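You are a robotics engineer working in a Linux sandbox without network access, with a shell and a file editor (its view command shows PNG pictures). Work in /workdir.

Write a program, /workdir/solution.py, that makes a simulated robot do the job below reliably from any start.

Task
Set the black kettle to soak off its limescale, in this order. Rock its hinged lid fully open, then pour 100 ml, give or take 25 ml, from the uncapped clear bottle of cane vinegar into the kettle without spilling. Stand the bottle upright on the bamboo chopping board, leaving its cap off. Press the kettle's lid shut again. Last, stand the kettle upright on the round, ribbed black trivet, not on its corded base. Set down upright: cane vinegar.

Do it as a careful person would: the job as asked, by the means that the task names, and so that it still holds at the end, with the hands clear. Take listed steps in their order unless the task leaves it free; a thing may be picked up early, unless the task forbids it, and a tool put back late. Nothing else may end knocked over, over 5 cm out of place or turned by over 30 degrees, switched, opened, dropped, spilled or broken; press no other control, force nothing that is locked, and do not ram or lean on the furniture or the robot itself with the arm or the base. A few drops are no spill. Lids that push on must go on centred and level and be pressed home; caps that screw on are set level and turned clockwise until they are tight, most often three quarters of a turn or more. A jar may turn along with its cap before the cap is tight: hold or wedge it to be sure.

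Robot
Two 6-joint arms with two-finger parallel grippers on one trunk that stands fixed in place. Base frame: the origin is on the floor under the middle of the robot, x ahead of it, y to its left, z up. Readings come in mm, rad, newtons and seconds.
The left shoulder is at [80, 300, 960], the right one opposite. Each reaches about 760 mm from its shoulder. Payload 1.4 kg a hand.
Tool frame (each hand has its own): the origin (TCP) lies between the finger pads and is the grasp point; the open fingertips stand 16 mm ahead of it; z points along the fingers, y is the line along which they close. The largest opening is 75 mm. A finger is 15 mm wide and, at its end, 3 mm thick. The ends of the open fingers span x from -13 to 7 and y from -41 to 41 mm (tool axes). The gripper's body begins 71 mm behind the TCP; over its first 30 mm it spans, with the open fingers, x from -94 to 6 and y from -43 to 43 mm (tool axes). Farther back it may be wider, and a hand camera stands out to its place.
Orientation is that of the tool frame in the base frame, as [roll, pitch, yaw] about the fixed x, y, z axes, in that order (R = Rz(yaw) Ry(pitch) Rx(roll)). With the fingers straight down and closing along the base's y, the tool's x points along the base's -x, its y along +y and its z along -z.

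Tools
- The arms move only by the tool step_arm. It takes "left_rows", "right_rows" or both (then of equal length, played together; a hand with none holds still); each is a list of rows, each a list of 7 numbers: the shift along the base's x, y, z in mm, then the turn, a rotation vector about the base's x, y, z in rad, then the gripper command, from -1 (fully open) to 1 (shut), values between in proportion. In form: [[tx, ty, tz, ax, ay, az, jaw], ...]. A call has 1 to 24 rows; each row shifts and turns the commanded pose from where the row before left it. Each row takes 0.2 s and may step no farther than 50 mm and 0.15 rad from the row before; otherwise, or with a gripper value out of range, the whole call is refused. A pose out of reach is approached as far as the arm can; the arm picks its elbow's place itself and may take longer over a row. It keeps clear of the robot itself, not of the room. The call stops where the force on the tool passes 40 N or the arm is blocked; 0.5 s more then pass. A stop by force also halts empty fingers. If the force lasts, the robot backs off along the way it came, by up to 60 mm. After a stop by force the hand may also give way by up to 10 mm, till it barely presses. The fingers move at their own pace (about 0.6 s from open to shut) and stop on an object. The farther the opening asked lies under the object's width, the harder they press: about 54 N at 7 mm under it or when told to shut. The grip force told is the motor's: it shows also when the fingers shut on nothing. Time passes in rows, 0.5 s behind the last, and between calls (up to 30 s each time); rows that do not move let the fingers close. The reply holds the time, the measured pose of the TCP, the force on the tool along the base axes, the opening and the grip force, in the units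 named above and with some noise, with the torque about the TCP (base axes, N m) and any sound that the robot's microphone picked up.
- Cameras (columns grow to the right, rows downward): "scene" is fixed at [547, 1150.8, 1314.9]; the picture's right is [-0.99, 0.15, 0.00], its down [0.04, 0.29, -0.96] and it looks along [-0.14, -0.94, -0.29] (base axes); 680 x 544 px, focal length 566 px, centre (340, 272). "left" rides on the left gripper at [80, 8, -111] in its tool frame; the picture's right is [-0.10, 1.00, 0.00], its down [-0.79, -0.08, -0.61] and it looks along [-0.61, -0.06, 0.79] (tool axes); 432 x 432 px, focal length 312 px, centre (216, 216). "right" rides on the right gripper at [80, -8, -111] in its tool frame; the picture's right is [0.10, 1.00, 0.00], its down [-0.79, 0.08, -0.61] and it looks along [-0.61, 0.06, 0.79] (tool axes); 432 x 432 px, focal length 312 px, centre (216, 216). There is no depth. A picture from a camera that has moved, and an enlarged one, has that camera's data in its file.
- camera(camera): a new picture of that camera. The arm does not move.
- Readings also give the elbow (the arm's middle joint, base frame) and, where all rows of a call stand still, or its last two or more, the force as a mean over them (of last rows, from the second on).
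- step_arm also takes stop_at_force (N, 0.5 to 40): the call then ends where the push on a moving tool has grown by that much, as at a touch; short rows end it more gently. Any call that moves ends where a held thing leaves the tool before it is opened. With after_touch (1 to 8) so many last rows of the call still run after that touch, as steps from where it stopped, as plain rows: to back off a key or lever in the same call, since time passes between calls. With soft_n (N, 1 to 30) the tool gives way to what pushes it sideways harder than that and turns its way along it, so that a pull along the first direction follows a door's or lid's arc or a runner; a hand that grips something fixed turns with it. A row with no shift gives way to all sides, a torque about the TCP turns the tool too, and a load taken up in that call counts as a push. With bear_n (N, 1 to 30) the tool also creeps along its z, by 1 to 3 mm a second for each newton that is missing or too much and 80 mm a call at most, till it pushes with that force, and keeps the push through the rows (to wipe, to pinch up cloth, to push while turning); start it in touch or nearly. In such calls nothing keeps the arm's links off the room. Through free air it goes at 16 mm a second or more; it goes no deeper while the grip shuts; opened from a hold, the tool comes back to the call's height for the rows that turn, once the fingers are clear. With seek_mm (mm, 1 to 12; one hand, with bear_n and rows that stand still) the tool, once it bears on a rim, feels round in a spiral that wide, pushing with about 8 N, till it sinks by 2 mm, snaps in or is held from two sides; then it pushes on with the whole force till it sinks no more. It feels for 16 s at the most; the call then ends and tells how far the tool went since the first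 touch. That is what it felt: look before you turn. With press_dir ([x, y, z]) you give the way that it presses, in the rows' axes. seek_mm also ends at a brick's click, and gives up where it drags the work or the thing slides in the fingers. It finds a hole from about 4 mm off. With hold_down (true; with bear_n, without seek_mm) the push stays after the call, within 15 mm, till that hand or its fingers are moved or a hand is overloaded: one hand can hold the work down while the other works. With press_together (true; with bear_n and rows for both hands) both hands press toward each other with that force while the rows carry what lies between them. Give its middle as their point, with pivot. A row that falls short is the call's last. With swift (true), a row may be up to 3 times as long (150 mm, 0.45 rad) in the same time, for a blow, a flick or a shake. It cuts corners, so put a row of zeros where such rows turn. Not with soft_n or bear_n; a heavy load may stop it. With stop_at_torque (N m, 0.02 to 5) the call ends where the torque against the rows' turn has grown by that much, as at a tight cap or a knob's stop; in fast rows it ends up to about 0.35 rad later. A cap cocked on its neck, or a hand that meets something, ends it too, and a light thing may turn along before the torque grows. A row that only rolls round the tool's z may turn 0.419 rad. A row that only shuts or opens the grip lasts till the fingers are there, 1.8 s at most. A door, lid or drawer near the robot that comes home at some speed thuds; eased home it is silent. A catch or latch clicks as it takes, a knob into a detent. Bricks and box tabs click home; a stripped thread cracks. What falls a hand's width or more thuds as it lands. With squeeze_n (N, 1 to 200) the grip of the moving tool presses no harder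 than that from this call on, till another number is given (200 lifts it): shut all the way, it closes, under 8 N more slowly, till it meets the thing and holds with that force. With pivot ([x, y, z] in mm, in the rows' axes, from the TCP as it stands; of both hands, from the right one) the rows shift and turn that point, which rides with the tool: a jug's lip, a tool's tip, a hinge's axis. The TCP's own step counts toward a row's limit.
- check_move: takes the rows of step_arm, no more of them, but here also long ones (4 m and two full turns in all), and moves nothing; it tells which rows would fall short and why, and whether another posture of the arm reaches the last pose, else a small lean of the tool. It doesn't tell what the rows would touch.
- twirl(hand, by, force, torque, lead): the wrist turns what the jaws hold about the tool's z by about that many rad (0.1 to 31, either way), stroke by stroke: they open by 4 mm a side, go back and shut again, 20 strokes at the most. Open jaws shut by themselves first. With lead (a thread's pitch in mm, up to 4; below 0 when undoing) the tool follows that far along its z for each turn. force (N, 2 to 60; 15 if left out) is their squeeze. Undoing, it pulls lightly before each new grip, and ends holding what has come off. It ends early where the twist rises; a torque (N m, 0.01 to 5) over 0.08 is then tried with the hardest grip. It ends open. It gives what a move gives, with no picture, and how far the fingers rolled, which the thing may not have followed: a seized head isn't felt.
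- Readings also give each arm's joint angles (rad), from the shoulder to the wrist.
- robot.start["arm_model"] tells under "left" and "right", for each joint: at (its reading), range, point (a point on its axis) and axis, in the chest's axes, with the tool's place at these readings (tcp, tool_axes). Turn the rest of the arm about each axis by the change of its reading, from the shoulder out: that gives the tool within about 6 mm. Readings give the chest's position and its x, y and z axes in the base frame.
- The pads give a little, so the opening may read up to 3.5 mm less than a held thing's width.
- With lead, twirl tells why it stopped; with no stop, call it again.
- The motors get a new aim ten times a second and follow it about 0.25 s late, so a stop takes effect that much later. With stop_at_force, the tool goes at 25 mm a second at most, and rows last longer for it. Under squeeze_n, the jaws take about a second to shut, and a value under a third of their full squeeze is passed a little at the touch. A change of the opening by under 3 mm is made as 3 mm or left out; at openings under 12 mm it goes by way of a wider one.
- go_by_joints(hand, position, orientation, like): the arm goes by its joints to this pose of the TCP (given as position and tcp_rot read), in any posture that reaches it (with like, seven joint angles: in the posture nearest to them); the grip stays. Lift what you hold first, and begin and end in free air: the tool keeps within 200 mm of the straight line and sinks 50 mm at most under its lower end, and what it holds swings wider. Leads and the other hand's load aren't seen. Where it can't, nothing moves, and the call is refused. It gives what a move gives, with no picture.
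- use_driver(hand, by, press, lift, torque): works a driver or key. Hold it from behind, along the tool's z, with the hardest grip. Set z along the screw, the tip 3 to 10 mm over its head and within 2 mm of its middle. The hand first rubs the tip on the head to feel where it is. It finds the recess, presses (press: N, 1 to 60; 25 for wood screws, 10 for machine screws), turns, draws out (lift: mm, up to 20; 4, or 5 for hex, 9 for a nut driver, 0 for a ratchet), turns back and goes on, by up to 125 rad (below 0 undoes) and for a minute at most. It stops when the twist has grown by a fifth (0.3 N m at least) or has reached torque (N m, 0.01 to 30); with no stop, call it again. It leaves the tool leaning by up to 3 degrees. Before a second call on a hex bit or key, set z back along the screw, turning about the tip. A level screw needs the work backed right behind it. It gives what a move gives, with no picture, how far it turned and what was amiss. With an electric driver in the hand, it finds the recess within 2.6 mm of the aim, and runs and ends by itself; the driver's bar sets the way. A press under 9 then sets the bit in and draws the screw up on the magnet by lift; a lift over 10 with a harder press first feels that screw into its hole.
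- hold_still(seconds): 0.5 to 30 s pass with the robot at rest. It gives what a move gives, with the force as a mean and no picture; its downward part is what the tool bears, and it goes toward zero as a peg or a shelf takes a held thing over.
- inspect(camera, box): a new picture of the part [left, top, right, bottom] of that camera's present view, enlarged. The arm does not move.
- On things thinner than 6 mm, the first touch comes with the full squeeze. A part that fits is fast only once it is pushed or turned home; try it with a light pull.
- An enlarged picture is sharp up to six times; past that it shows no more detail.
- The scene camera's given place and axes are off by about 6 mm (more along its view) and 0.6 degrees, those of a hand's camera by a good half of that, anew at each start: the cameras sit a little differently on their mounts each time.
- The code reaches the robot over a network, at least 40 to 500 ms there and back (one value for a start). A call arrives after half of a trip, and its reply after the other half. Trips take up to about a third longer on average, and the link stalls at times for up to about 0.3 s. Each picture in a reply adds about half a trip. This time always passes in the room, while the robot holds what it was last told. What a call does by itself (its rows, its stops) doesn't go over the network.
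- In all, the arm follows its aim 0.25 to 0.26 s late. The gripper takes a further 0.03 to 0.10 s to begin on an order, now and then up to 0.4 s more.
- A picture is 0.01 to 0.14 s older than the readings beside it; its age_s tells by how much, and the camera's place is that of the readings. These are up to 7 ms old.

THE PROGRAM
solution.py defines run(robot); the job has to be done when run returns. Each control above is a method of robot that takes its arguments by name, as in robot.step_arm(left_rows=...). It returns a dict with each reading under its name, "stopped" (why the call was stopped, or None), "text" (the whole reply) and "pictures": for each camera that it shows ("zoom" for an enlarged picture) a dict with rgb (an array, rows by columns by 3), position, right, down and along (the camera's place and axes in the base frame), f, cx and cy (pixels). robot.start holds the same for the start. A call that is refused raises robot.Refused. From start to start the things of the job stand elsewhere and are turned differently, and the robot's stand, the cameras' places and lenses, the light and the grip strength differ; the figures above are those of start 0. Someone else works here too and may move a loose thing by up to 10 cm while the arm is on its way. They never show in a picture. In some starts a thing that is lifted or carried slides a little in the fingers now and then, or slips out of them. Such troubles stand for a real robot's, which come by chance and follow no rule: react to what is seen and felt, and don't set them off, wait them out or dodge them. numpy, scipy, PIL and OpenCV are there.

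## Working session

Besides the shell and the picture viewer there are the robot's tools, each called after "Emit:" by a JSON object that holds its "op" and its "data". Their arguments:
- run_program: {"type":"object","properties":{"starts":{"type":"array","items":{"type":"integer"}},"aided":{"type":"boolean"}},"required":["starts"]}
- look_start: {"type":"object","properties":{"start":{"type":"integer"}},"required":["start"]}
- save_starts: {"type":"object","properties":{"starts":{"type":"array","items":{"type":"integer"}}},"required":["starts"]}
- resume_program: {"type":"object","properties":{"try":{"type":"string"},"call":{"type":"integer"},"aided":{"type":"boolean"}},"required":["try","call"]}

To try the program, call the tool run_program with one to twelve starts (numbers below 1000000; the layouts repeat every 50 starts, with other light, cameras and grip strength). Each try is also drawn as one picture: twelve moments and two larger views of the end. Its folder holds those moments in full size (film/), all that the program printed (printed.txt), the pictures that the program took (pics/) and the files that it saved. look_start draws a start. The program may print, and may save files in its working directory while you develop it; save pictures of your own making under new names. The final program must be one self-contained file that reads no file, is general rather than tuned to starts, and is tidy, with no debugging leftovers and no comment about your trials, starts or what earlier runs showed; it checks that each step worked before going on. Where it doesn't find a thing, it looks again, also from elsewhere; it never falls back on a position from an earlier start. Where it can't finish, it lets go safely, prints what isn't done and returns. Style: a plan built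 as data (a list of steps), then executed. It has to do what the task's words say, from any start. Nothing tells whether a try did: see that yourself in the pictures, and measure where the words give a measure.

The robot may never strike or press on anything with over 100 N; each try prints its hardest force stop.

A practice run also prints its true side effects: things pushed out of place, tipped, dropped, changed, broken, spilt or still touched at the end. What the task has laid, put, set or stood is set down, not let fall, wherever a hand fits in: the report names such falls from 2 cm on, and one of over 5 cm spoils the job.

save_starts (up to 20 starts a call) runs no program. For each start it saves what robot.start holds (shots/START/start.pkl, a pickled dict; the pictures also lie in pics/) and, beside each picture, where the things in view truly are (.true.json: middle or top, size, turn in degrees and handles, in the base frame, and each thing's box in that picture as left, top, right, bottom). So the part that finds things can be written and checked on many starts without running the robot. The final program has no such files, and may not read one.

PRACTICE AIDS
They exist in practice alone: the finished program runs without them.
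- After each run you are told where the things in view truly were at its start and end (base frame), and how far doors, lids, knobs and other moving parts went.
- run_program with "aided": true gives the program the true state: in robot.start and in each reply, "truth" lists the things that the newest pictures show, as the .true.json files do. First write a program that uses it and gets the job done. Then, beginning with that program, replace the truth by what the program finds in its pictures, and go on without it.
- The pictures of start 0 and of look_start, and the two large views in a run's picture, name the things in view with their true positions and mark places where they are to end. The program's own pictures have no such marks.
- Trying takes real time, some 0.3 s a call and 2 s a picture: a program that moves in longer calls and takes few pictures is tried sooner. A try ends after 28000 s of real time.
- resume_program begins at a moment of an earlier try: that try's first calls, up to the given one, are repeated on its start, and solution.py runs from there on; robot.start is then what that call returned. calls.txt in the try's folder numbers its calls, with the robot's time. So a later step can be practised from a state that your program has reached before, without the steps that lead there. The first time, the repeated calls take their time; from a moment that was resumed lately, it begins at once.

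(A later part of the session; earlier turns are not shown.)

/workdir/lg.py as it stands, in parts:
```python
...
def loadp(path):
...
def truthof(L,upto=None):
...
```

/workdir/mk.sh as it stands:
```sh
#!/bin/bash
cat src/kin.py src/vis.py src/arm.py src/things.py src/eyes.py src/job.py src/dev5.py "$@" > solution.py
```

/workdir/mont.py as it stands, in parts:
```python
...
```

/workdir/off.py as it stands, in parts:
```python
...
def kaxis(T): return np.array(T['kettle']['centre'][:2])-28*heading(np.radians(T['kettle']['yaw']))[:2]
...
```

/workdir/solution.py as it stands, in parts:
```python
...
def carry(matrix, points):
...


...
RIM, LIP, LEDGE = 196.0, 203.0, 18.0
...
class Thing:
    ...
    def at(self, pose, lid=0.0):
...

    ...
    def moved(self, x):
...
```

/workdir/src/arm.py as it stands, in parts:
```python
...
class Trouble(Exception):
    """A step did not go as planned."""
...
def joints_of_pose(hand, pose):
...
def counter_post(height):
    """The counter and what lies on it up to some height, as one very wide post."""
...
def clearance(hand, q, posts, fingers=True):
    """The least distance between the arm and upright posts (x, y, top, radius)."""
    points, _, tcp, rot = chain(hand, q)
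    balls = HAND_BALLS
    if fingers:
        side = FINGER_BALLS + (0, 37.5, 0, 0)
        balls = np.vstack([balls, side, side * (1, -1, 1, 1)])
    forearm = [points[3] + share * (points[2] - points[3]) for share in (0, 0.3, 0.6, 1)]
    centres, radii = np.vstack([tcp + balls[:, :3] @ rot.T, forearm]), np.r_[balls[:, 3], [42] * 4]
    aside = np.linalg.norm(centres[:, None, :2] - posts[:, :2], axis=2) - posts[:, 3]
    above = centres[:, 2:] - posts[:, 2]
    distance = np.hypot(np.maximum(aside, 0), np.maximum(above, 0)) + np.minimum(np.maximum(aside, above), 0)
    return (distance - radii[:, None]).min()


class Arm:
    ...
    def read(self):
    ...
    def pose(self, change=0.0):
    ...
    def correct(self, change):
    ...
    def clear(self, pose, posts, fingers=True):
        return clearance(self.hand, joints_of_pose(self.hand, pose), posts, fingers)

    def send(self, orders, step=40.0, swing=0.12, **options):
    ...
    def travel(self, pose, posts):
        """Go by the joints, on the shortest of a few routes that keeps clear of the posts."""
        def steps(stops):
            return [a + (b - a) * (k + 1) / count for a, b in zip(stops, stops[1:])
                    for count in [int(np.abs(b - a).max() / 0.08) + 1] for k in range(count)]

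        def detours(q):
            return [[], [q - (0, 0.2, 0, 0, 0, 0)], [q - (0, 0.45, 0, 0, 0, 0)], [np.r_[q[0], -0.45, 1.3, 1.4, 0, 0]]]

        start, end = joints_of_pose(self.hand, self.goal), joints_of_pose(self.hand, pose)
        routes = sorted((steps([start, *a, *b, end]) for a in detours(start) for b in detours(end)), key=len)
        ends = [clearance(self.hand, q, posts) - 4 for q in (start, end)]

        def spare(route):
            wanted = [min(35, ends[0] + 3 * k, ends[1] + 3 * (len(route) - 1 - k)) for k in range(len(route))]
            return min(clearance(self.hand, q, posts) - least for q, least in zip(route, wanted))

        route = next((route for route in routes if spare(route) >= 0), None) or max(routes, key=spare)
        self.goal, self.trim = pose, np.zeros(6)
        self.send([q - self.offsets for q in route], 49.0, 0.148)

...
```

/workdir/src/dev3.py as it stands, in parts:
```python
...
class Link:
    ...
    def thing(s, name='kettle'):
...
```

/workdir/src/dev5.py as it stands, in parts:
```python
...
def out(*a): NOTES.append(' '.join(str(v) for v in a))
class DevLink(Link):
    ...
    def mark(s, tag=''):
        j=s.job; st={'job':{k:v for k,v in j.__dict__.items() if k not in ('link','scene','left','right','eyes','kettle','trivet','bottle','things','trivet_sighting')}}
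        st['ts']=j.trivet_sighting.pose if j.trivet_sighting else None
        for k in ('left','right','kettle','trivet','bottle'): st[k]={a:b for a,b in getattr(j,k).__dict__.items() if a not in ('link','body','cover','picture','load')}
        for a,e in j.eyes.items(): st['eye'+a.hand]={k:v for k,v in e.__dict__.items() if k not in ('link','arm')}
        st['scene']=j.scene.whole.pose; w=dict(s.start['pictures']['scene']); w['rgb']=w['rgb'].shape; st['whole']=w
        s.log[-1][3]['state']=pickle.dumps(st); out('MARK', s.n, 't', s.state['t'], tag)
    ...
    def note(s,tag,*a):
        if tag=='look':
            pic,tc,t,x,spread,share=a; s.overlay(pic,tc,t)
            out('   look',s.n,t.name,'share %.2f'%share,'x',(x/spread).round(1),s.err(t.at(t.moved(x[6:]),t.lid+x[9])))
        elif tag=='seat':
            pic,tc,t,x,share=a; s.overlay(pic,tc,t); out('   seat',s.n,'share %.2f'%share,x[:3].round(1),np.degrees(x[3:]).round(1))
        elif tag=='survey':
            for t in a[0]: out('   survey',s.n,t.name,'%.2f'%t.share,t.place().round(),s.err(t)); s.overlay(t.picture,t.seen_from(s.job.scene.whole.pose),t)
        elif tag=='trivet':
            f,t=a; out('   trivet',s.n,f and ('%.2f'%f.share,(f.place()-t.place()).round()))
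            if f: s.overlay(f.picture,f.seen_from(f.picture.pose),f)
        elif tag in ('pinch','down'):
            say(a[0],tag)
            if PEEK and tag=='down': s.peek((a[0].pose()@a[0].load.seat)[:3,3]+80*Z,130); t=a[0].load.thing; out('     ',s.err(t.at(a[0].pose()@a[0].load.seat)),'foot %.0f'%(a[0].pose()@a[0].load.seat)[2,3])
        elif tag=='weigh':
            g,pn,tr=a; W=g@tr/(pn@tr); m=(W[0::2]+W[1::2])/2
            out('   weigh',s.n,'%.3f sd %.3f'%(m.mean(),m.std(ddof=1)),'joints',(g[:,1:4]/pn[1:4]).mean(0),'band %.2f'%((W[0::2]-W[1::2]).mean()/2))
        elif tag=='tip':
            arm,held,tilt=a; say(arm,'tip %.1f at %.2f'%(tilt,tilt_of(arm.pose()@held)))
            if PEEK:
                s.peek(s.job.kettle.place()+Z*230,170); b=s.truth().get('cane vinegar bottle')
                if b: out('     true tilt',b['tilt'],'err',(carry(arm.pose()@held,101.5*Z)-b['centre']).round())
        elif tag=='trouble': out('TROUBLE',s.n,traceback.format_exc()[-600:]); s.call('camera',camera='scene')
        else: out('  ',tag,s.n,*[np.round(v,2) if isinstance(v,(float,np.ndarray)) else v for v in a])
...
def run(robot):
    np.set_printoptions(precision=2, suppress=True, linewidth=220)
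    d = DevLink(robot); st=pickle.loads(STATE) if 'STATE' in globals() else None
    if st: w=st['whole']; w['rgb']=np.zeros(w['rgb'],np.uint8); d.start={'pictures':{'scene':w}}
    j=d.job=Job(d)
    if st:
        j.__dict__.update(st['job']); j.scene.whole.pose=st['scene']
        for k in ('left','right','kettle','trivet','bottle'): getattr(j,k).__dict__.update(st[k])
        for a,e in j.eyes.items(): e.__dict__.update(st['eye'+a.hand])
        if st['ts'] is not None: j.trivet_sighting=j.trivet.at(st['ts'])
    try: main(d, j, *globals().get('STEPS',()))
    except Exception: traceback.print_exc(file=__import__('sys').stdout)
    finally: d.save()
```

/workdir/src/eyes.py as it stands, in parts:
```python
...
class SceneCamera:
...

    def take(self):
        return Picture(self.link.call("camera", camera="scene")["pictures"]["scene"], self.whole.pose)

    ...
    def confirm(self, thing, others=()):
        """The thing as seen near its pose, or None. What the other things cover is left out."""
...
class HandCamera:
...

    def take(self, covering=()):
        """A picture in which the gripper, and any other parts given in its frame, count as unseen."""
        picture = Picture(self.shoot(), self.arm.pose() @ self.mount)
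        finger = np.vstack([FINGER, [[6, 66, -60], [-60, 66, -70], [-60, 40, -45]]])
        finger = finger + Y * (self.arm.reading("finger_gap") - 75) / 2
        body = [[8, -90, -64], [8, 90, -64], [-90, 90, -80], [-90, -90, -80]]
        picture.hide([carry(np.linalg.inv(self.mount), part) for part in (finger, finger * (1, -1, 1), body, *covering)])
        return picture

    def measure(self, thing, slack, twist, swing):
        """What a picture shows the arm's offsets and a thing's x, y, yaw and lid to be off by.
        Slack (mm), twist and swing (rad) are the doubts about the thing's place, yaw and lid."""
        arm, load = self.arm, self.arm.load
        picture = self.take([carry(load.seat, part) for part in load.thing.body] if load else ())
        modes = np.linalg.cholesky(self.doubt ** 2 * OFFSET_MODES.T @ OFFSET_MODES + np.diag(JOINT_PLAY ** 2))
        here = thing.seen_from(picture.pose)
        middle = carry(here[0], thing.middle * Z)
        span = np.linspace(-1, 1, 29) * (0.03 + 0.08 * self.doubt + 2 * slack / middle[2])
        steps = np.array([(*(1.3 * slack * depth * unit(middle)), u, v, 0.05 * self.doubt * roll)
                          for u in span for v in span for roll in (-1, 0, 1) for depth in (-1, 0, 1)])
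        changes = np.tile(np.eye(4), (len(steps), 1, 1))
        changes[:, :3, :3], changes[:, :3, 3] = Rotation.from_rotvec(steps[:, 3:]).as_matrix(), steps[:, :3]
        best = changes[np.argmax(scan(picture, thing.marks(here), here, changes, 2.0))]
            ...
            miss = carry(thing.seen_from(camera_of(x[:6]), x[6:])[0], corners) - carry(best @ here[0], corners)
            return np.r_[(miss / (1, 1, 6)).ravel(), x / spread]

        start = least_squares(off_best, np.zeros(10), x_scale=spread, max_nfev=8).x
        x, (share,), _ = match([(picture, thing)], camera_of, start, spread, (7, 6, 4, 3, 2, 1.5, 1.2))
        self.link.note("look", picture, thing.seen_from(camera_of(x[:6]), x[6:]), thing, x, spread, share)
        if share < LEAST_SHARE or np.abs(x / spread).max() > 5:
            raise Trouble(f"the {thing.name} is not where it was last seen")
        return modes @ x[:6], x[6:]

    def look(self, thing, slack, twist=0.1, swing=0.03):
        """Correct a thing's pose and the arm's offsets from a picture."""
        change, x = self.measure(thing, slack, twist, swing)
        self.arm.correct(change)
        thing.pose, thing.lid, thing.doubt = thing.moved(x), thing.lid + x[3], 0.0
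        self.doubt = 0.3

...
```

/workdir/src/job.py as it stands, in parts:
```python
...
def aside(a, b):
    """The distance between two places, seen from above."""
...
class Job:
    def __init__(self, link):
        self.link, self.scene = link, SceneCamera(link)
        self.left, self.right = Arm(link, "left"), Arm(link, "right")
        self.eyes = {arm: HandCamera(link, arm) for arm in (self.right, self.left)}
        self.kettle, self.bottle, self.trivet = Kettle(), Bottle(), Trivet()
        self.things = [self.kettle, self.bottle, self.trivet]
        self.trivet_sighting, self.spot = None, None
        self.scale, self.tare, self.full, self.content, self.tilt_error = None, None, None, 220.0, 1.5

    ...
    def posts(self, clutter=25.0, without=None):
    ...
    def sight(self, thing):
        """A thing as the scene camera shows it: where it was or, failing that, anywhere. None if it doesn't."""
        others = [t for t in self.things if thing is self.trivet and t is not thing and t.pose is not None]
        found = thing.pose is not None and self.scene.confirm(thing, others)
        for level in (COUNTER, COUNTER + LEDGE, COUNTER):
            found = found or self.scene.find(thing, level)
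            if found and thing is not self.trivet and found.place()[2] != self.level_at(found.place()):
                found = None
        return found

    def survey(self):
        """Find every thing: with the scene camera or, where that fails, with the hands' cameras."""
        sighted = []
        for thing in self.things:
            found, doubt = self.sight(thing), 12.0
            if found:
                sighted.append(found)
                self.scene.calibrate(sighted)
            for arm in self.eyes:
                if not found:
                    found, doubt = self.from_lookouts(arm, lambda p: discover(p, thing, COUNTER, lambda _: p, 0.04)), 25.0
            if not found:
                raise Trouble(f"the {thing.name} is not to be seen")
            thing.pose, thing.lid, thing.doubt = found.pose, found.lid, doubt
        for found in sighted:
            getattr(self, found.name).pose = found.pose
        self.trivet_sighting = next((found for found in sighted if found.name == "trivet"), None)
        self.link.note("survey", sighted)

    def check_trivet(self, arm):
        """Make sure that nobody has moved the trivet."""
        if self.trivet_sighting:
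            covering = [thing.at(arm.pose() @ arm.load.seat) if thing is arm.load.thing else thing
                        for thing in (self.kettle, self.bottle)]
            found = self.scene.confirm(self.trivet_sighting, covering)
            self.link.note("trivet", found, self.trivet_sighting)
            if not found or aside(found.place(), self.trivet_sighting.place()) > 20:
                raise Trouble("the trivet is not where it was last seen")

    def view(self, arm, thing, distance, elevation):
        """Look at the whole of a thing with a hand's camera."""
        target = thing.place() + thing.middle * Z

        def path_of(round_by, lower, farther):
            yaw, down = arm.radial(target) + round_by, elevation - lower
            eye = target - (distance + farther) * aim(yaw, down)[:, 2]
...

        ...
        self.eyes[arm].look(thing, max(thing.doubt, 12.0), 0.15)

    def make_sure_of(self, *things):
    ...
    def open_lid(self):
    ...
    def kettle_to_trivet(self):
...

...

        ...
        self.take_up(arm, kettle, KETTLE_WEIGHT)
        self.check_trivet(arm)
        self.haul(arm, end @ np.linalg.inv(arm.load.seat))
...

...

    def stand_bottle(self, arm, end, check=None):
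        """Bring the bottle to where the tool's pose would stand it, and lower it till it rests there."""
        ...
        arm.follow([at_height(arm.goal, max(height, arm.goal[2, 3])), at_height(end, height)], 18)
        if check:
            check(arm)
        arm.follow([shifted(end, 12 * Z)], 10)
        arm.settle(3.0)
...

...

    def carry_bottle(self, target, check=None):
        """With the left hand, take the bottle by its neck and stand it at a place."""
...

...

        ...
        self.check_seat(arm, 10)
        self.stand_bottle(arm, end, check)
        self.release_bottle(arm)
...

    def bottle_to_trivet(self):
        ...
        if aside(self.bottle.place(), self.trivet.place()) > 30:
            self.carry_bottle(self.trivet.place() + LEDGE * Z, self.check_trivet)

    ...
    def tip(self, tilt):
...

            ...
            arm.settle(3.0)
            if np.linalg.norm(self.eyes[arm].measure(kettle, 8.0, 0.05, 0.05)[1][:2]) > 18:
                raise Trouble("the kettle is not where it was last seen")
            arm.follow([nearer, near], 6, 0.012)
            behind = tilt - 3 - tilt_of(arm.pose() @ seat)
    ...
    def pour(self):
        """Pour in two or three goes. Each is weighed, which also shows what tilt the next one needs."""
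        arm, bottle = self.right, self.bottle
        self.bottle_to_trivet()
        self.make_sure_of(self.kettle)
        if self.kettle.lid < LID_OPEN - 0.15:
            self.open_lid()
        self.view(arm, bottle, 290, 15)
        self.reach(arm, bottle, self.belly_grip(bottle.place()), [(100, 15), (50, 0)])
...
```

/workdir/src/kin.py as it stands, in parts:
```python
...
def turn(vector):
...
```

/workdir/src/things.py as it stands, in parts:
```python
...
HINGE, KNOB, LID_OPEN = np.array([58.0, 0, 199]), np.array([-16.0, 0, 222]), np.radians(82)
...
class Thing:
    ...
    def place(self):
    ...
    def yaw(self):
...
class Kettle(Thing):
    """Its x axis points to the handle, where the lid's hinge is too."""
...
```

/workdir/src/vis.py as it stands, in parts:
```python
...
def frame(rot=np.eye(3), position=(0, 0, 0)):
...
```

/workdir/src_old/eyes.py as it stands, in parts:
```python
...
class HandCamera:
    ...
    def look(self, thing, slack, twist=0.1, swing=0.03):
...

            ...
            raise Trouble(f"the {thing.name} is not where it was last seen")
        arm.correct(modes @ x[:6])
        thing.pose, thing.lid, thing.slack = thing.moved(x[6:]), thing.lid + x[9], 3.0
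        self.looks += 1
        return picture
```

```bash
cd /workdir; cat > c1.py <<'E'
exec(open('off.py').read())
L=loadp('025_start1')
def rd(r): return frame(Rotation.from_euler('xyz',r['right_tcp_rot']).as_matrix(),r['right_position'])
ofs=np.radians([1.2,2.3,-2.2,3.2,-1.8,-0.7])
for c in (137,182,230):
    T=truthof(L,c); k=Kettle(); k.pose=frame(turn(Z*np.radians(T['kettle']['yaw'])),(*kaxis(T),900)); k.lid=LID_OPEN
    P=rd(L[c-1][2]); print(c,L[c][0],len(L[c][1]['right_rows']),k.place(),np.degrees(k.yaw()),L[c][2]['text'][:0])
    for row in L[c][1]['right_rows']:
        P=frame(turn(row[3:6])@P[:3,:3],P[:3,3]+row[:3]); q=joints_of_pose('right',P)+ofs
        print('  ',P[:3,3].round(),q.round(2),round(clearance('right',q,k.posts())), round(clearance('right',q,np.array(counter_post(100)))))
E
python3 c1.py | head -60
```

```text
137 step_arm 23 [ 520.14 -185.43  900.  ] -80.0 
   [ 427.  -43. 1042.] [ 0.62 -0.09  2.2  -0.23  0.01 -0.01] 47 -38
   [ 432.  -54. 1050.] [ 0.59 -0.1   2.16 -0.15  0.   -0.01] 37 -26
   [ 436.  -67. 1059.] [ 0.56 -0.12  2.12 -0.07  0.   -0.01] 28 -14
   [ 438.  -79. 1067.] [ 0.54 -0.13  2.08  0.01  0.   -0.01] 20 -2
   [ 439.  -92. 1076.] [ 0.51 -0.15  2.04  0.08  0.   -0.01] 14 10
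   [ 440. -105. 1085.] [ 0.48 -0.17  2.    0.16  0.   -0.01] 4 22
   [ 438. -119. 1094.] [ 0.45 -0.18  1.96  0.24  0.   -0.  ] -3 34
   [ 436. -133. 1103.] [ 0.43 -0.2   1.92  0.32  0.   -0.  ] -7 47
   [ 432. -146. 1112.] [ 0.4  -0.21  1.88  0.4  -0.   -0.  ] -6 59
   [ 427. -160. 1121.] [ 0.37 -0.23  1.84  0.48 -0.   -0.  ] 4 71
   [ 421. -174. 1129.] [ 0.34 -0.25  1.8   0.56 -0.   -0.  ] 17 84
   [ 413. -187. 1137.] [ 0.32 -0.26  1.76  0.63 -0.   -0.  ] 32 97
   [ 404. -200. 1146.] [ 0.29 -0.28  1.71  0.71 -0.   -0.  ] 42 110
   [ 394. -212. 1153.] [ 0.26 -0.29  1.67  0.79 -0.    0.  ] 52 124
   [ 383. -225. 1161.] [ 0.24 -0.31  1.63  0.87 -0.01  0.  ] 66 139
   [ 370. -236. 1168.] [ 0.21 -0.33  1.59  0.95 -0.01  0.  ] 82 150
   [ 356. -247. 1175.] [ 0.18 -0.34  1.55  1.03 -0.01  0.  ] 100 157
   [ 342. -257. 1181.] [ 0.16 -0.36  1.51  1.11 -0.01  0.01] 118 163
   [ 326. -267. 1187.] [ 0.13 -0.37  1.47  1.19 -0.01  0.01] 137 169
   [ 309. -275. 1192.] [ 0.1  -0.39  1.43  1.26 -0.01  0.01] 152 175
   [ 291. -283. 1197.] [ 0.08 -0.41  1.39  1.34 -0.02  0.01] 168 180
   [ 273. -289. 1201.] [ 0.05 -0.42  1.35  1.42 -0.02  0.01] 186 186
   [ 254. -295. 1205.] [ 0.03 -0.44  1.31  1.5  -0.02  0.02] 205 193
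182 step_arm 23 [ 519.66 -185.51  900.  ] -79.0 
   [ 432.  -43. 1042.] [ 0.61 -0.07  2.19 -0.23  0.   -0.  ] 43 -37
   [ 437.  -55. 1051.] [ 0.59 -0.09  2.15 -0.15  0.   -0.  ] 33 -26
   [ 441.  -67. 1059.] [ 0.56 -0.1   2.11 -0.07 -0.   -0.  ] 22 -14
   [ 443.  -80. 1068.] [ 0.53 -0.12  2.07  0.01 -0.   -0.  ] 14 -2
   [ 444.  -93. 1077.] [ 0.5  -0.13  2.02  0.09 -0.   -0.  ] 10 11
   [ 444. -106. 1086.] [ 0.47 -0.15  1.98  0.17 -0.   -0.  ] 0 23
   [ 443. -120. 1095.] [ 0.45 -0.17  1.94  0.24 -0.   -0.  ] -8 35
   [ 440. -134. 1104.] [ 0.42 -0.18  1.9   0.32 -0.   -0.  ] -12 47
   [ 436. -148. 1112.] [ 0.39 -0.2   1.86  0.4  -0.   -0.  ] -7 60
   [ 431. -161. 1121.] [ 0.36 -0.22  1.82  0.48 -0.   -0.  ] 3 72
   [ 424. -175. 1130.] [ 0.34 -0.23  1.78  0.56 -0.   -0.  ] 15 84
   [ 417. -188. 1138.] [ 0.31 -0.25  1.74  0.64 -0.   -0.  ] 31 97
   [ 407. -202. 1146.] [ 0.28 -0.26  1.7   0.72 -0.    0.  ] 39 111
   [ 397. -214. 1154.] [ 0.26 -0.28  1.66  0.8  -0.    0.  ] 50 124
   [ 385. -226. 1161.] [ 0.23 -0.3   1.62  0.88 -0.    0.  ] 64 139
   [ 373. -238. 1168.] [ 0.2  -0.31  1.58  0.96 -0.    0.  ] 80 150
   [ 359. -249. 1175.] [ 0.17 -0.33  1.54  1.03 -0.01  0.  ] 99 157
   [ 344. -259. 1181.] [ 0.15 -0.35  1.5   1.11 -0.01  0.  ] 118 163
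   [ 328. -268. 1187.] [ 0.12 -0.36  1.46  1.19 -0.01  0.  ] 135 169
   [ 311. -277. 1192.] [ 0.09 -0.38  1.42  1.27 -0.01  0.01] 151 175
   [ 293. -285. 1197.] [ 0.07 -0.4   1.38  1.35 -0.01  0.01] 168 180
   [ 274. -291. 1201.] [ 0.04 -0.41  1.34  1.43 -0.01  0.01] 186 185
   [ 254. -297. 1204.] [ 0.02 -0.43  1.3   1.51 -0.01  0.01] 205 192
230 step_arm 23 [ 506.29 -200.05  900.  ] -63.0 
   [ 436.  -43. 1042.] [ 0.61 -0.06  2.18 -0.24  0.   -0.01] 31 -38
   [ 440.  -54. 1051.] [ 0.58 -0.07  2.14 -0.16  0.   -0.01] 20 -26
   [ 444.  -67. 1059.] [ 0.55 -0.09  2.1  -0.08  0.   -0.01] 10 -14
   [ 446.  -80. 1068.] [ 0.53 -0.11  2.06  0.    0.   -0.01] 2 -2
   [ 447.  -93. 1077.] [ 0.5  -0.13  2.02  0.08  0.   -0.01] -8 10
   [ 447. -106. 1086.] [ 0.47 -0.14  1.98  0.16  0.   -0.01] -18 23
   [ 445. -120. 1095.] [ 0.45 -0.16  1.94  0.24 -0.   -0.  ] -14 35
   [ 443. -134. 1104.] [ 0.42 -0.18  1.9   0.32 -0.   -0.  ] -16 47
   [ 438. -148. 1113.] [ 0.39 -0.19  1.86  0.4  -0.   -0.  ] -7 60
   [ 433. -161. 1122.] [ 0.36 -0.21  1.82  0.48 -0.   -0.  ] 2 72
   [ 426. -175. 1130.] [ 0.34 -0.23  1.78  0.56 -0.   -0.  ] 11 84
```

```bash
cd /workdir; python3 - <<'E'
import re
p='src/arm.py'; s=open(p).read()
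s=s.replace('''    """The least distance between the arm and upright posts (x, y, top, radius)."""''','''    """The distance between the arm and each of some upright posts (x, y, top, radius)."""''')
s=s.replace("return (distance - radii[:, None]).min()\n","return (distance - radii[:, None]).min(0)\n")
s=s.replace("return clearance(self.hand, joints_of_pose(self.hand, pose), posts, fingers)\n","return clearance(self.hand, joints_of_pose(self.hand, pose), posts, fingers).min()\n")
s=s.replace('''        ends = [clearance(self.hand, q, posts) - 4 for q in (start, end)]

        def spare(route):
            wanted = [min(35, ends[0] + 3 * k, ends[1] + 3 * (len(route) - 1 - k)) for k in range(len(route))]
            return min(clearance(self.hand, q, posts) - least for q, least in zip(route, wanted))

        route = next((route for route in routes if spare(route) >= 0), None) or max(routes, key=spare)
''','''        first, last = (clearance(self.hand, q, posts) - 6 for q in (start, end))

        def spare(route):
            gain = 2.0 * np.arange(len(route))[:, None]
            wanted = np.minimum(np.minimum(first + gain, last + gain[::-1]), 35)
            return (np.array([clearance(self.hand, q, posts) for q in route]) - wanted).min()

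        route = next((route for route in routes if spare(route) >= 0), None) or max(routes, key=spare)
        self.link.note("route", self, route, spare(route), posts)
''')
open(p,'w').write(s)

p='src/job.py'; s=open(p).read()
s=s.replace('''        self.trivet_sighting, self.spot = None, None
''','''        self.sightings, self.alarms, self.spot = {}, 0, None
''')
s=s.replace('''        self.trivet_sighting = next((found for found in sighted if found.name == "trivet"), None)
''','''        self.sightings = {found.name: found for found in sighted}
''')
a=s.index('    def check_trivet(self, arm):'); b=s.index('    def view(self')
s=s[:a]+'''    def covering(self, thing):
        """The things that may hide part of another from the scene camera, each where it is now."""
        held = {arm.load.thing: arm.pose() @ arm.load.seat for arm in self.eyes if arm.load}
        return [other.at(held.get(other, other.pose)) for other in self.things[:2]
                if other is not thing and other.pose is not None and thing is not self.bottle]

    def check_unmoved(self, thing):
        """Make sure with the scene camera that nobody has moved a thing since it was last sighted."""
        before = self.sightings.get(thing.name)
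        if before and self.alarms < 3:
            found = self.scene.confirm(before, self.covering(thing))
            self.link.note("unmoved", found, before)
            if not found or aside(found.place(), before.place()) > 18:
                self.alarms += 1
                raise Trouble(f"the {thing.name} is not where it was last seen")

'''+s[b:]
s=s.replace('''        others = [t for t in self.things if thing is self.trivet and t is not thing and t.pose is not None]
        found = thing.pose is not None and self.scene.confirm(thing, others)
''','''        found = thing.pose is not None and self.scene.confirm(thing, self.covering(thing))
''')
s=s.replace("self.check_trivet(arm)","self.check_unmoved(self.trivet)")
s=s.replace("def stand_bottle(self, arm, end, check=None):","def stand_bottle(self, arm, end, stand=None):")
s=s.replace('''        if check:
            check(arm)
''','''        if stand:
            self.check_unmoved(stand)
''')
s=s.replace("def carry_bottle(self, target, check=None):","def carry_bottle(self, target, stand=None):")
s=s.replace("self.stand_bottle(arm, end, check)","self.stand_bottle(arm, end, stand)")
s=s.replace("self.carry_bottle(self.trivet.place() + LEDGE * Z, self.check_trivet)","self.carry_bottle(self.trivet.place() + LEDGE * Z, self.trivet)")
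s=s.replace('''            if np.linalg.norm(self.eyes[arm].measure(kettle, 8.0, 0.05, 0.05)[1][:2]) > 18:
                raise Trouble("the kettle is not where it was last seen")
''','''            self.check_unmoved(kettle)
''')
s=s.replace('''        self.make_sure_of(self.kettle)
        if self.kettle.lid < LID_OPEN - 0.15:
            self.open_lid()
''','''        self.view(arm, kettle, 335, 25)
        if kettle.lid < LID_OPEN - 0.15:
            self.open_lid()
        self.sightings[kettle.name] = self.scene.confirm(kettle, self.covering(kettle))
''')
s=s.replace('''        arm, bottle = self.right, self.bottle
        self.bottle_to_trivet()''','''        arm, kettle, bottle = self.right, self.kettle, self.bottle
        self.bottle_to_trivet()''')
open(p,'w').write(s)

p='src/eyes.py'; s=open(p).read()
s=s.replace('''    def measure(self, thing, slack, twist, swing):
        """What a picture shows the arm's offsets and a thing's x, y, yaw and lid to be off by.
        Slack (mm), twist and swing (rad) are the doubts about the thing's place, yaw and lid."""
        arm, load = self.arm, self.arm.load
        picture = self.take([carry(load.seat, part) for part in load.thing.body] if load else ())
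''','''    def look(self, thing, slack, twist=0.1, swing=0.03):
        """Correct a thing's pose and the arm's offsets from a picture.
        Slack (mm), twist and swing (rad) are the doubts about the thing's place, yaw and lid."""
        arm, picture = self.arm, self.take()
''')
s=s.replace('''        return modes @ x[:6], x[6:]

    def look(self, thing, slack, twist=0.1, swing=0.03):
        """Correct a thing's pose and the arm's offsets from a picture."""
        change, x = self.measure(thing, slack, twist, swing)
        self.arm.correct(change)
        thing.pose, thing.lid, thing.doubt = thing.moved(x), thing.lid + x[3], 0.0
''','''        arm.correct(modes @ x[:6])
        thing.pose, thing.lid, thing.doubt = thing.moved(x[6:]), thing.lid + x[9], 0.0
''')
s=s.replace('''    def take(self, covering=()):
        """A picture in which the gripper, and any other parts given in its frame, count as unseen."""''','''    def take(self):
        """A picture in which the gripper counts as unseen."""''')
s=s.replace("(finger, finger * (1, -1, 1), body, *covering)","(finger, finger * (1, -1, 1), body)")
open(p,'w').write(s)

p='src/dev5.py'; s=open(p).read()
s=s.replace("'things','trivet_sighting')","'things','sightings')")
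s=s.replace("st['ts']=j.trivet_sighting.pose if j.trivet_sighting else None","st['ss']={k:(v.pose,v.lid) for k,v in j.sightings.items() if v}")
s=s.replace("        if st['ts'] is not None: j.trivet_sighting=j.trivet.at(st['ts'])\n","        if st.get('ts') is not None: j.sightings['trivet']=j.trivet.at(st['ts'])\n        for k,v in st.get('ss',{}).items(): j.sightings[k]=getattr(j,k).at(*v)\n")
s=s.replace("elif tag=='trivet':\n            f,t=a; out('   trivet',s.n,","elif tag=='route':\n            arm,route,spare,posts=a; c=min(clearance(arm.hand,q,posts[1:]).min() for q in route) if len(posts)>1 else 99\n            if spare<0 or c<20: out('   route',s.n,arm.hand,len(route),'spare %.0f things %.0f'%(spare,c))\n        elif tag=='unmoved':\n            f,t=a; out('   unmoved',s.n,t.name,")
open(p,'w').write(s)
E
python3 res.py 025_start1 97 > cmd.py; echo "STEPS=(6,)" >> cmd.py; ./mk.sh cmd.py; python3 -m pyflakes solution.py 2>&1 | head
```

```text
python3.13: No module named pyflakes
```

Emit:
{"op": "resume_program", "data": {"try": "025_start1", "call": 97, "aided": true}}

```text
start 1: the program ran to its end; ended at 491 s after 232 calls; force stops 0; side effects: none; picture: runs/026_start1/film.png
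truly, at the start (base frame, mm): kettle lid middle [520.0, -240.0, 1099.0], turned to -0.0 degrees (shut 0.0, open 82.0); cane vinegar bottle middle [666.0, 137.0, 1001.0], turned 17.0 degrees; kettle middle [535.0, -216.0, 998.0], turned 60.0 degrees; chopping board top [610.0, 470.0, 918.0], turned -90.0 degrees; trivet top [503.0, 23.0, 918.0], turned -1.0 degrees; bottle cap middle [550.0, 190.0, 909.0], turned -90.0 degrees; mug middle [530.0, -460.0, 947.0], turned -150.0 degrees; spotted baking dish middle [550.0, 500.0, 939.0], turned -105.0 degrees; kettle switch middle [630.0, -243.0, 922.0], turned to -0.0 degrees (shut 0.0, open 14.0); trivet middle [503.0, 23.0, 909.0], turned -1.0 degrees; browned chicken drumstick middle [580.0, 464.0, 947.0], turned -90.0 degrees; browned chicken thigh middle [534.0, 540.0, 946.0], turned -90.0 degrees; bamboo chopping board middle [615.0, 469.0, 914.0], turned -92.0 degrees; crockery cupboard door middle [455.0, 287.0, 510.0], turned to 0.0 degrees (shut 0.0, open 94.0)
truly, at the end (base frame, mm): kettle lid middle [495.0, 27.0, 1117.0], turned to -0.0 degrees (shut 0.0, open 82.0); cane vinegar bottle middle [660.0, 325.0, 1019.0], turned 33.0 degrees; kettle middle [506.0, 1.0, 1016.0], turned -67.0 degrees; chopping board top [610.0, 470.0, 918.0], turned -90.0 degrees; kettle switch middle [427.0, -59.0, 940.0], turned to 0.0 degrees (shut 0.0, open 14.0); mug middle [530.0, -460.0, 947.0], turned -150.0 degrees
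truly, parts that move: kettle lid turns from 0 (shut) to 82 (open) degrees: -0 at the start, -0 to 82 on the way, -0 at the end; kettle switch turns from 0 (shut) to 14 (open) degrees: -0 at the start, -0 to -0 on the way, 0 at the end; crockery cupboard door turns from 0 (shut) to 94 (open) degrees: 0 at the start, 0 to 0 on the way, 0 at the end
Poured 98 ml by weight
Trouble with 'stand the bottle on the chopping board': the bottle is not where it was last seen
Trouble with 'see that all stands where it should': the bottle or the kettle is not in its place
Trouble with 'see that all stands where it should': the bottle or the kettle is not in its place
Trouble with 'see that all stands where it should': the bottle or the kettle is not in its place
Trouble with 'see that all stands where it should': the bottle or the kettle is not in its place
Trouble with 'see that all stands where it should': the bottle or the kettle is not in its place
NOT DONE see that all stands where it should
```

```bash
cd /workdir; grep -v '^ *File\|^    [a-z~ ]*[\^~(]' runs/026_start1/notes.txt | cut -c1-200 | head -90
```

```text
   look 2 kettle share 0.71 x [-0.   0.6  0.1  0.6 -0.4 -0.  -0.2  0.7  0.2  1.1] err [-3.  5.] tilt 0 yaw 1 lid 84/81.8
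   look 5 bottle share 0.56 x [ 0.   0.2  0.4 -0.  -0.1 -0.1 -0.4 -0.3 -0.   0. ] err [-4.  6.] tilt 0
   look 7 bottle share 0.62 x [ 0.1  0.3  0.1  0.4  0.2  0.2  0.4 -0.2 -0.   0. ] err [-1.  5.] tilt 0
   look 10 bottle share 0.71 x [-0.1 -0.3 -0.2 -0.2 -0.   0.2  0.1  0.2 -0.   0. ] err [-1.  5.] tilt 0
   pinch 13 t 173.1 p [ 498.   29. 1005.] off [ 0.3  0.8 -0.6] [-0.3  0.1  0.4] lag 3 gap 56.5 ofs [ 1.1  2.4 -2.3  3.3 -2.1 -0.5]
   seat 17 share 0.75 [ 1.1 -0.2 -1.5] [-0.2  0.5  0.7]
   weigh 28 2.229 sd 0.081 joints [2.52 1.98 2.15] band 1.20
   seat 29 share 0.77 [-0.1 -0.3  0. ] [-0.2 -0.3  0.6]
   unmoved 31 kettle ('0.73', array([1., 0., 0.]))
   tip 88.8 at 88.68 35 t 217.7 p [ 495.  -47. 1160.] off [ 0.  -0.3  6.2] [-0.1 -0.5 -0.3] lag 17 gap 56.5 ofs [ 1.1  2.4 -2.3  3.3 -2.1 -0.5]
     true tilt 89 err [ 2.  4. -1.]
   weigh 49 1.571 sd 0.023 joints [1.62 1.62 1.5 ] band 1.15
   poured 49 186.3 121.84 88.68 1.1
   seat 50 share 0.76 [-0.1 -0.3  0.1] [-0.2 -0.1  0.5]
   unmoved 52 kettle ('0.73', array([1., 0., 0.]))
   tip 90.6 at 90.46 56 t 265.3 p [ 494.  -48. 1161.] off [-1.2 -1.2  3.8] [-0.2 -0.2 -0.1] lag 12 gap 56.5 ofs [ 1.1  2.4 -2.3  3.3 -2.1 -0.5]
     true tilt 91 err [ 2.  3. -1.]
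   weigh 70 1.375 sd 0.070 joints [1.37 1.92 1.06] band 1.07
   poured 70 186.3 102.59 90.46 1.81
   seat 71 share 0.77 [ 0.1 -0.2 -0. ] [-0.2  0.2  0.6]
   unmoved 73 kettle ('0.73', array([1., 0., 0.]))
   tip 91.3 at 91.22 77 t 313.2 p [ 492.  -47. 1162.] off [-2.5 -0.6  3.4] [-0.4 -0.2 -0.1] lag 10 gap 56.4 ofs [ 1.1  2.4 -2.3  3.3 -2.1 -0.5]
     true tilt 92 err [ 2.  4. -0.]
   weigh 91 1.233 sd 0.105 joints [1.5  1.16 1.07] band 1.15
   poured 91 186.3 88.65 91.22 1.77
   seat 92 share 0.80 [ 0.  -0.2  0. ] [-0.2  0.1  0.6]
   down 96 t 345.0 p [ 500.   31. 1004.] off [ 0.5  0.9 -1.4] [ 0.8 -1.   0.1] lag 14 gap 56.4 ofs [ 1.1  2.4 -2.3  3.3 -2.1 -0.5]
      err [-1.  7.] tilt 2 foot 917
   look 100 bottle share 0.70 x [ 0.   0.2 -0.   0.3  0.  -0.   0.2  0.1 -0.   0. ] err [-1.  6.] tilt 0
MARK 102 t 356.1 pour
   spot 103 [661.37 327.67 918.  ]
   look 105 bottle share 0.64 x [-0.2  0.6  0.2  0.7  0.2  0.4  0.4  0.2  0.   0. ] err [3. 9.] tilt 0
   look 107 bottle share 0.81 x [-0.  -0.3 -0.5 -0.4 -0.2 -0.6  0.2  0.2  0.   0. ] err [ 5. 10.] tilt 0
   look 112 bottle share 0.84 x [ 0.2  0.4  0.4  0.4  0.1 -0.  -0.1 -0.2 -0.   0. ] err [4. 9.] tilt 0
   pinch 115 t 374.5 p [ 506.   33. 1098.] off [ 0.5 -0.2  2.4] [-0.2 -0.5  0.1] lag 2 gap 26.8 ofs [-0.3 -3.7  4.1 -4.9  0.4  0.7]
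   seat 119 share 0.82 [ 0.9 -0.2 -0.1] [ 0.1  0.8 -0.3]
   down 124 t 387.6 p [ 668.  328. 1102.] off [ 4.  -0.2  5.4] [-0.1 -3.9  0.1] lag 29 gap 26.8 ofs [-0.3 -3.7  4.1 -4.9  0.4  0.7]
      err [16.  0.] tilt 2 foot 924
   look 128 bottle share 0.25 x [ 1.4 -0.1 -0.1 -0.1  1.4 -0.7  0.2 -2.9 -0.   0. ] err [ 19. -15.] tilt 0
TROUBLE 128 le "solution.py", line 1456, in carry_out
    self.carry_bottle(self.spot)
    self.release_bottle(arm)
    self.eyes[arm].look(self.bottle, 6.0)
    raise Trouble(f"the {thing.name} is not where it was last seen")
<run_path>.Trouble: the bottle is not where it was last seen

   survey 133 kettle 0.68 [ 517. -170.  900.] err [-3. 16.] tilt 0 yaw -0 lid 86/81.8
   survey 133 bottle 0.85 [657. 331. 918.] err [-3.  6.] tilt 0
   survey 133 trivet 0.52 [492.   8. 900.] err [-11. -15.] tilt 0
   spot 133 [661.37 327.67 918.  ]
MARK 133 t 396.3 bottle_to_board
   look 135 kettle share 0.78 x [ 0.4 -0.6  0.4 -0.4 -0.4 -0.7  0.  -1.   0.4  0.7] err [-3.  4.] tilt 0 yaw 3 lid 87/81.8
   look 138 kettle share 0.69 x [ 0.2 -0.4 -1.1 -0.2  1.   1.   0.2 -0.5 -1.6 -2.4] err [-1. -0.] tilt 0 yaw 0 lid 83/81.8
   look 140 kettle share 0.73 x [-0.6  0.   0.1  0.   0.1  0.5  0.3  0.9 -0.4 -0.1] err [-0.  3.] tilt 0 yaw -1 lid 82/81.8
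   pinch 143 t 412.7 p [ 530. -261. 1176.] off [ 0.8 -0.2  1.9] [-0.2 -0.6 -0.1] lag 3 gap 22.9 ofs [ 1.1  1.9 -2.1  2.7 -1.6  0.2]
  heard 144 ['heard: click']
   look 149 kettle share 0.81 x [ 0.1  0.5  0.4  0.8 -0.8 -1.6  0.3  0.7 -0.5 -0.1] err [-1.  2.] tilt 0 yaw 2 lid -1/-0.0
MARK 149 t 424.2 shut_lid
   look 151 trivet share 0.95 x [-0.4 -0.7  0.5 -0.5  0.   0.4  0.3  1.8 -0.   0. ] err [-7.  7.] tilt 0
   look 154 kettle share 0.96 x [-0.1 -0.  -0.2 -0.1  0.4  0.3 -0.1  0.1 -0.8  0. ] err [-2.  3.] tilt 0 yaw 1 lid -1/-0.0
   look 157 kettle share 0.97 x [-0.3 -0.2 -0.2 -0.   0.   0.4  0.3  0.5 -0.1  0. ] err [-1.  5.] tilt 0 yaw 1 lid -1/-0.0
   pinch 162 t 441.8 p [ 545. -299. 1000.] off [ 1.1 -0.   0.9] [-1.7 -0.2  0.3] lag 4 gap 21.9 ofs [ 0.8  1.6 -1.6  2.5 -1.6 -0.3]
   unmoved 163 trivet ('0.51', array([0., 6., 0.]))
   down 164 t 464.1 p [ 546.  -82. 1018.] off [-1.2  3.3  0.5] [-0.9 -0.5  1.4] lag 3 gap 21.9 ofs [ 0.8  1.6 -1.6  2.5 -1.6 -0.3]
      err [-2.  5.] tilt 1 yaw -0 lid 0/-0.0 foot 916
   unmoved 166 trivet ('0.54', array([-5.,  3.,  0.]))
   look 169 kettle share 0.96 x [-0.1  0.3  0.2  0.2 -0.3 -0.2 -0.4  0.4  0.3  0. ] err [-4.  7.] tilt 0 yaw 0 lid -1/-0.0
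MARK 170 t 472.6 kettle_to_trivet
   survey 194 kettle 0.60 [490.  35. 918.] err [-5.  8.] tilt 0 yaw -0 lid -3/-0.0
   survey 194 bottle 0.81 [655. 324. 918.] err [-5. -1.] tilt 0
TROUBLE 194 Traceback (most recent call last):
    raise Trouble("the bottle or the kettle is not in its place")
<run_path>.Trouble: the bottle or the kettle is not in its place

   survey 205 kettle 0.49 [504.  64. 900.] err [ 9. 38.] tilt 0 yaw -24 lid -0/-0.0
   survey 205 bottle 0.81 [663. 342. 918.] err [ 3. 17.] tilt 0
   survey 205 trivet 0.52 [808. -76. 900.] err [305. -99.] tilt 0
   survey 210 kettle 0.60 [493.  41. 900.] err [-2. 14.] tilt 0 yaw -0 lid -2/-0.0
   survey 210 bottle 0.76 [659. 333. 918.] err [-1.  8.] tilt 0
   survey 210 trivet 0.53 [832. -92. 900.] err [ 329. -115.] tilt 0
TROUBLE 210 Traceback (most recent call last):
    raise Trouble("the bottle or the kettle is not in its place")
<run_path>.Trouble: the bottle or the kettle is not in its place

   survey 214 kettle 0.61 [493.  42. 900.] err [-2. 15.] tilt 0 yaw -0 lid -2/-0.0
   survey 214 bottle 0.78 [657. 330. 918.] err [-3.  5.] tilt 0
   survey 214 trivet 0.52 [832. -91. 900.] err [ 329. -114.] tilt 0
   survey 217 kettle 0.61 [492.  40. 900.] err [-3. 13.] tilt 0 yaw -0 lid -2/-0.0
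   survey 217 bottle 0.77 [656. 328. 918.] err [-4.  3.] tilt 0
   survey 217 trivet 0.53 [832. -92. 900.] err [ 329. -115.] tilt 0
```

View /workdir/runs/026_start1/film.png

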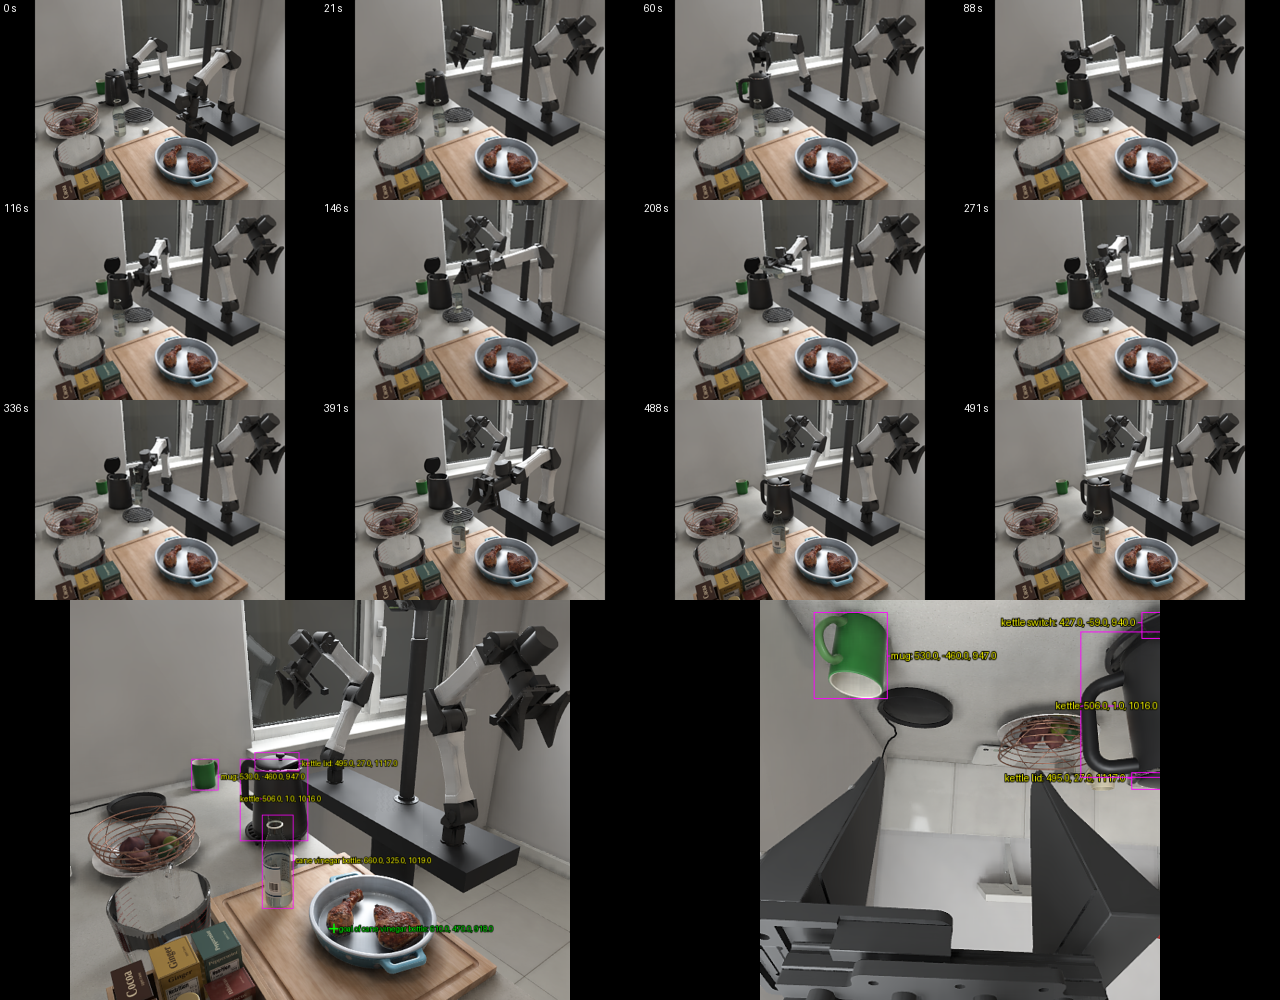

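```bash
cd /workdir; cat lev.py; python3 lev.py 026_start1 3 5 97 100; R=runs/026_start1; python3 mont.py v/b.png 4 380 0.8 $R/o133_trivet.jpg $R/o163_trivet.jpg $R/o166_trivet.jpg $R/o205_trivet.jpg
```

```text
exec(open('off.py').read())
def ruler(p,foot,k=2.2,box=None,pose=None):
    """crop round an upright bottle with a mm ruler on the near wall"""
    pic=Picture(p); b=Bottle(); b.pose=frame(position=foot)
    cam=pic.pose
    best=None
    here=b.seen_from(cam); span=np.arange(-30,31,2.)
    ch=np.array([frame(position=(u,v,0)) for u in span for v in span]); sc=scan(pic,b.marks(here),here,ch,2.0)
    c=ch[np.argmax(sc)]; tc0=c@here[0]
    x,sh,_=fit([(pic,b.marks,lambda x:[nudged(tc0,x,(0,0,100))]*2)],np.zeros(6),[5,5,12,.03,.03,.03],(6,4,3,2,1.5,1))
    tc=nudged(tc0,x,(0,0,100)); eye=np.linalg.inv(tc)[:3,3]; a=np.arctan2(eye[1],eye[0])
    P=pic.pixels(carry(tc,np.vstack([ring(40,-5),ring(40,135)]))); lo=P.min(0).astype(int); hi=P.max(0).astype(int)
    k=700/(hi-lo)[1]
    M=np.array([[k,0,-k*lo[0]],[0,k,-k*lo[1]]],float); im=cv2.warpAffine(gam(pic.rgb,.8),M,(int(k*(hi-lo)[0]),700),flags=cv2.INTER_CUBIC)
    for z in range(0,131,5):
        for da in (-1.2,-.6,0,.6,1.2):
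            q=(pic.pixels(carry(tc,[28*np.cos(a+da),28*np.sin(a+da),z]))-lo)*k; cv2.circle(im,tuple(q.round().astype(int)),2 if z%10==0 else 1,(255,0,0),-1)
        if z%10==0: cv2.putText(im,str(z),tuple((q+(8,4)).astype(int)) if 0 else (2,int(((pic.pixels(carry(tc,[28*np.cos(a),28*np.sin(a),z]))-lo)*k)[1])+4),0,.45,(255,255,0),1)
    return im,sh
if __name__=='__main__':
    L=loadp(sys.argv[1]); ims=[]
    for i in map(int,sys.argv[2:]):
        p=list(L[i][2]['pictures'].values())[0]; T=truthof(L,i+1); c=np.array(T['cane vinegar bottle']['centre'])-101.5*Z
        im,sh=ruler(p,c); print(i,c,sh); ims.append(im)
    save('a.png',tile(ims,len(ims),700))
3 [497.   22.  917.5] [np.float64(0.7384615384615385)]
5 [497.   22.  917.5] [np.float64(0.5618556701030928)]
97 [499.   22.  918.5] [np.float64(0.6307692307692307)]
100 [501.   24.  917.5] [np.float64(0.7349397590361446)]
```

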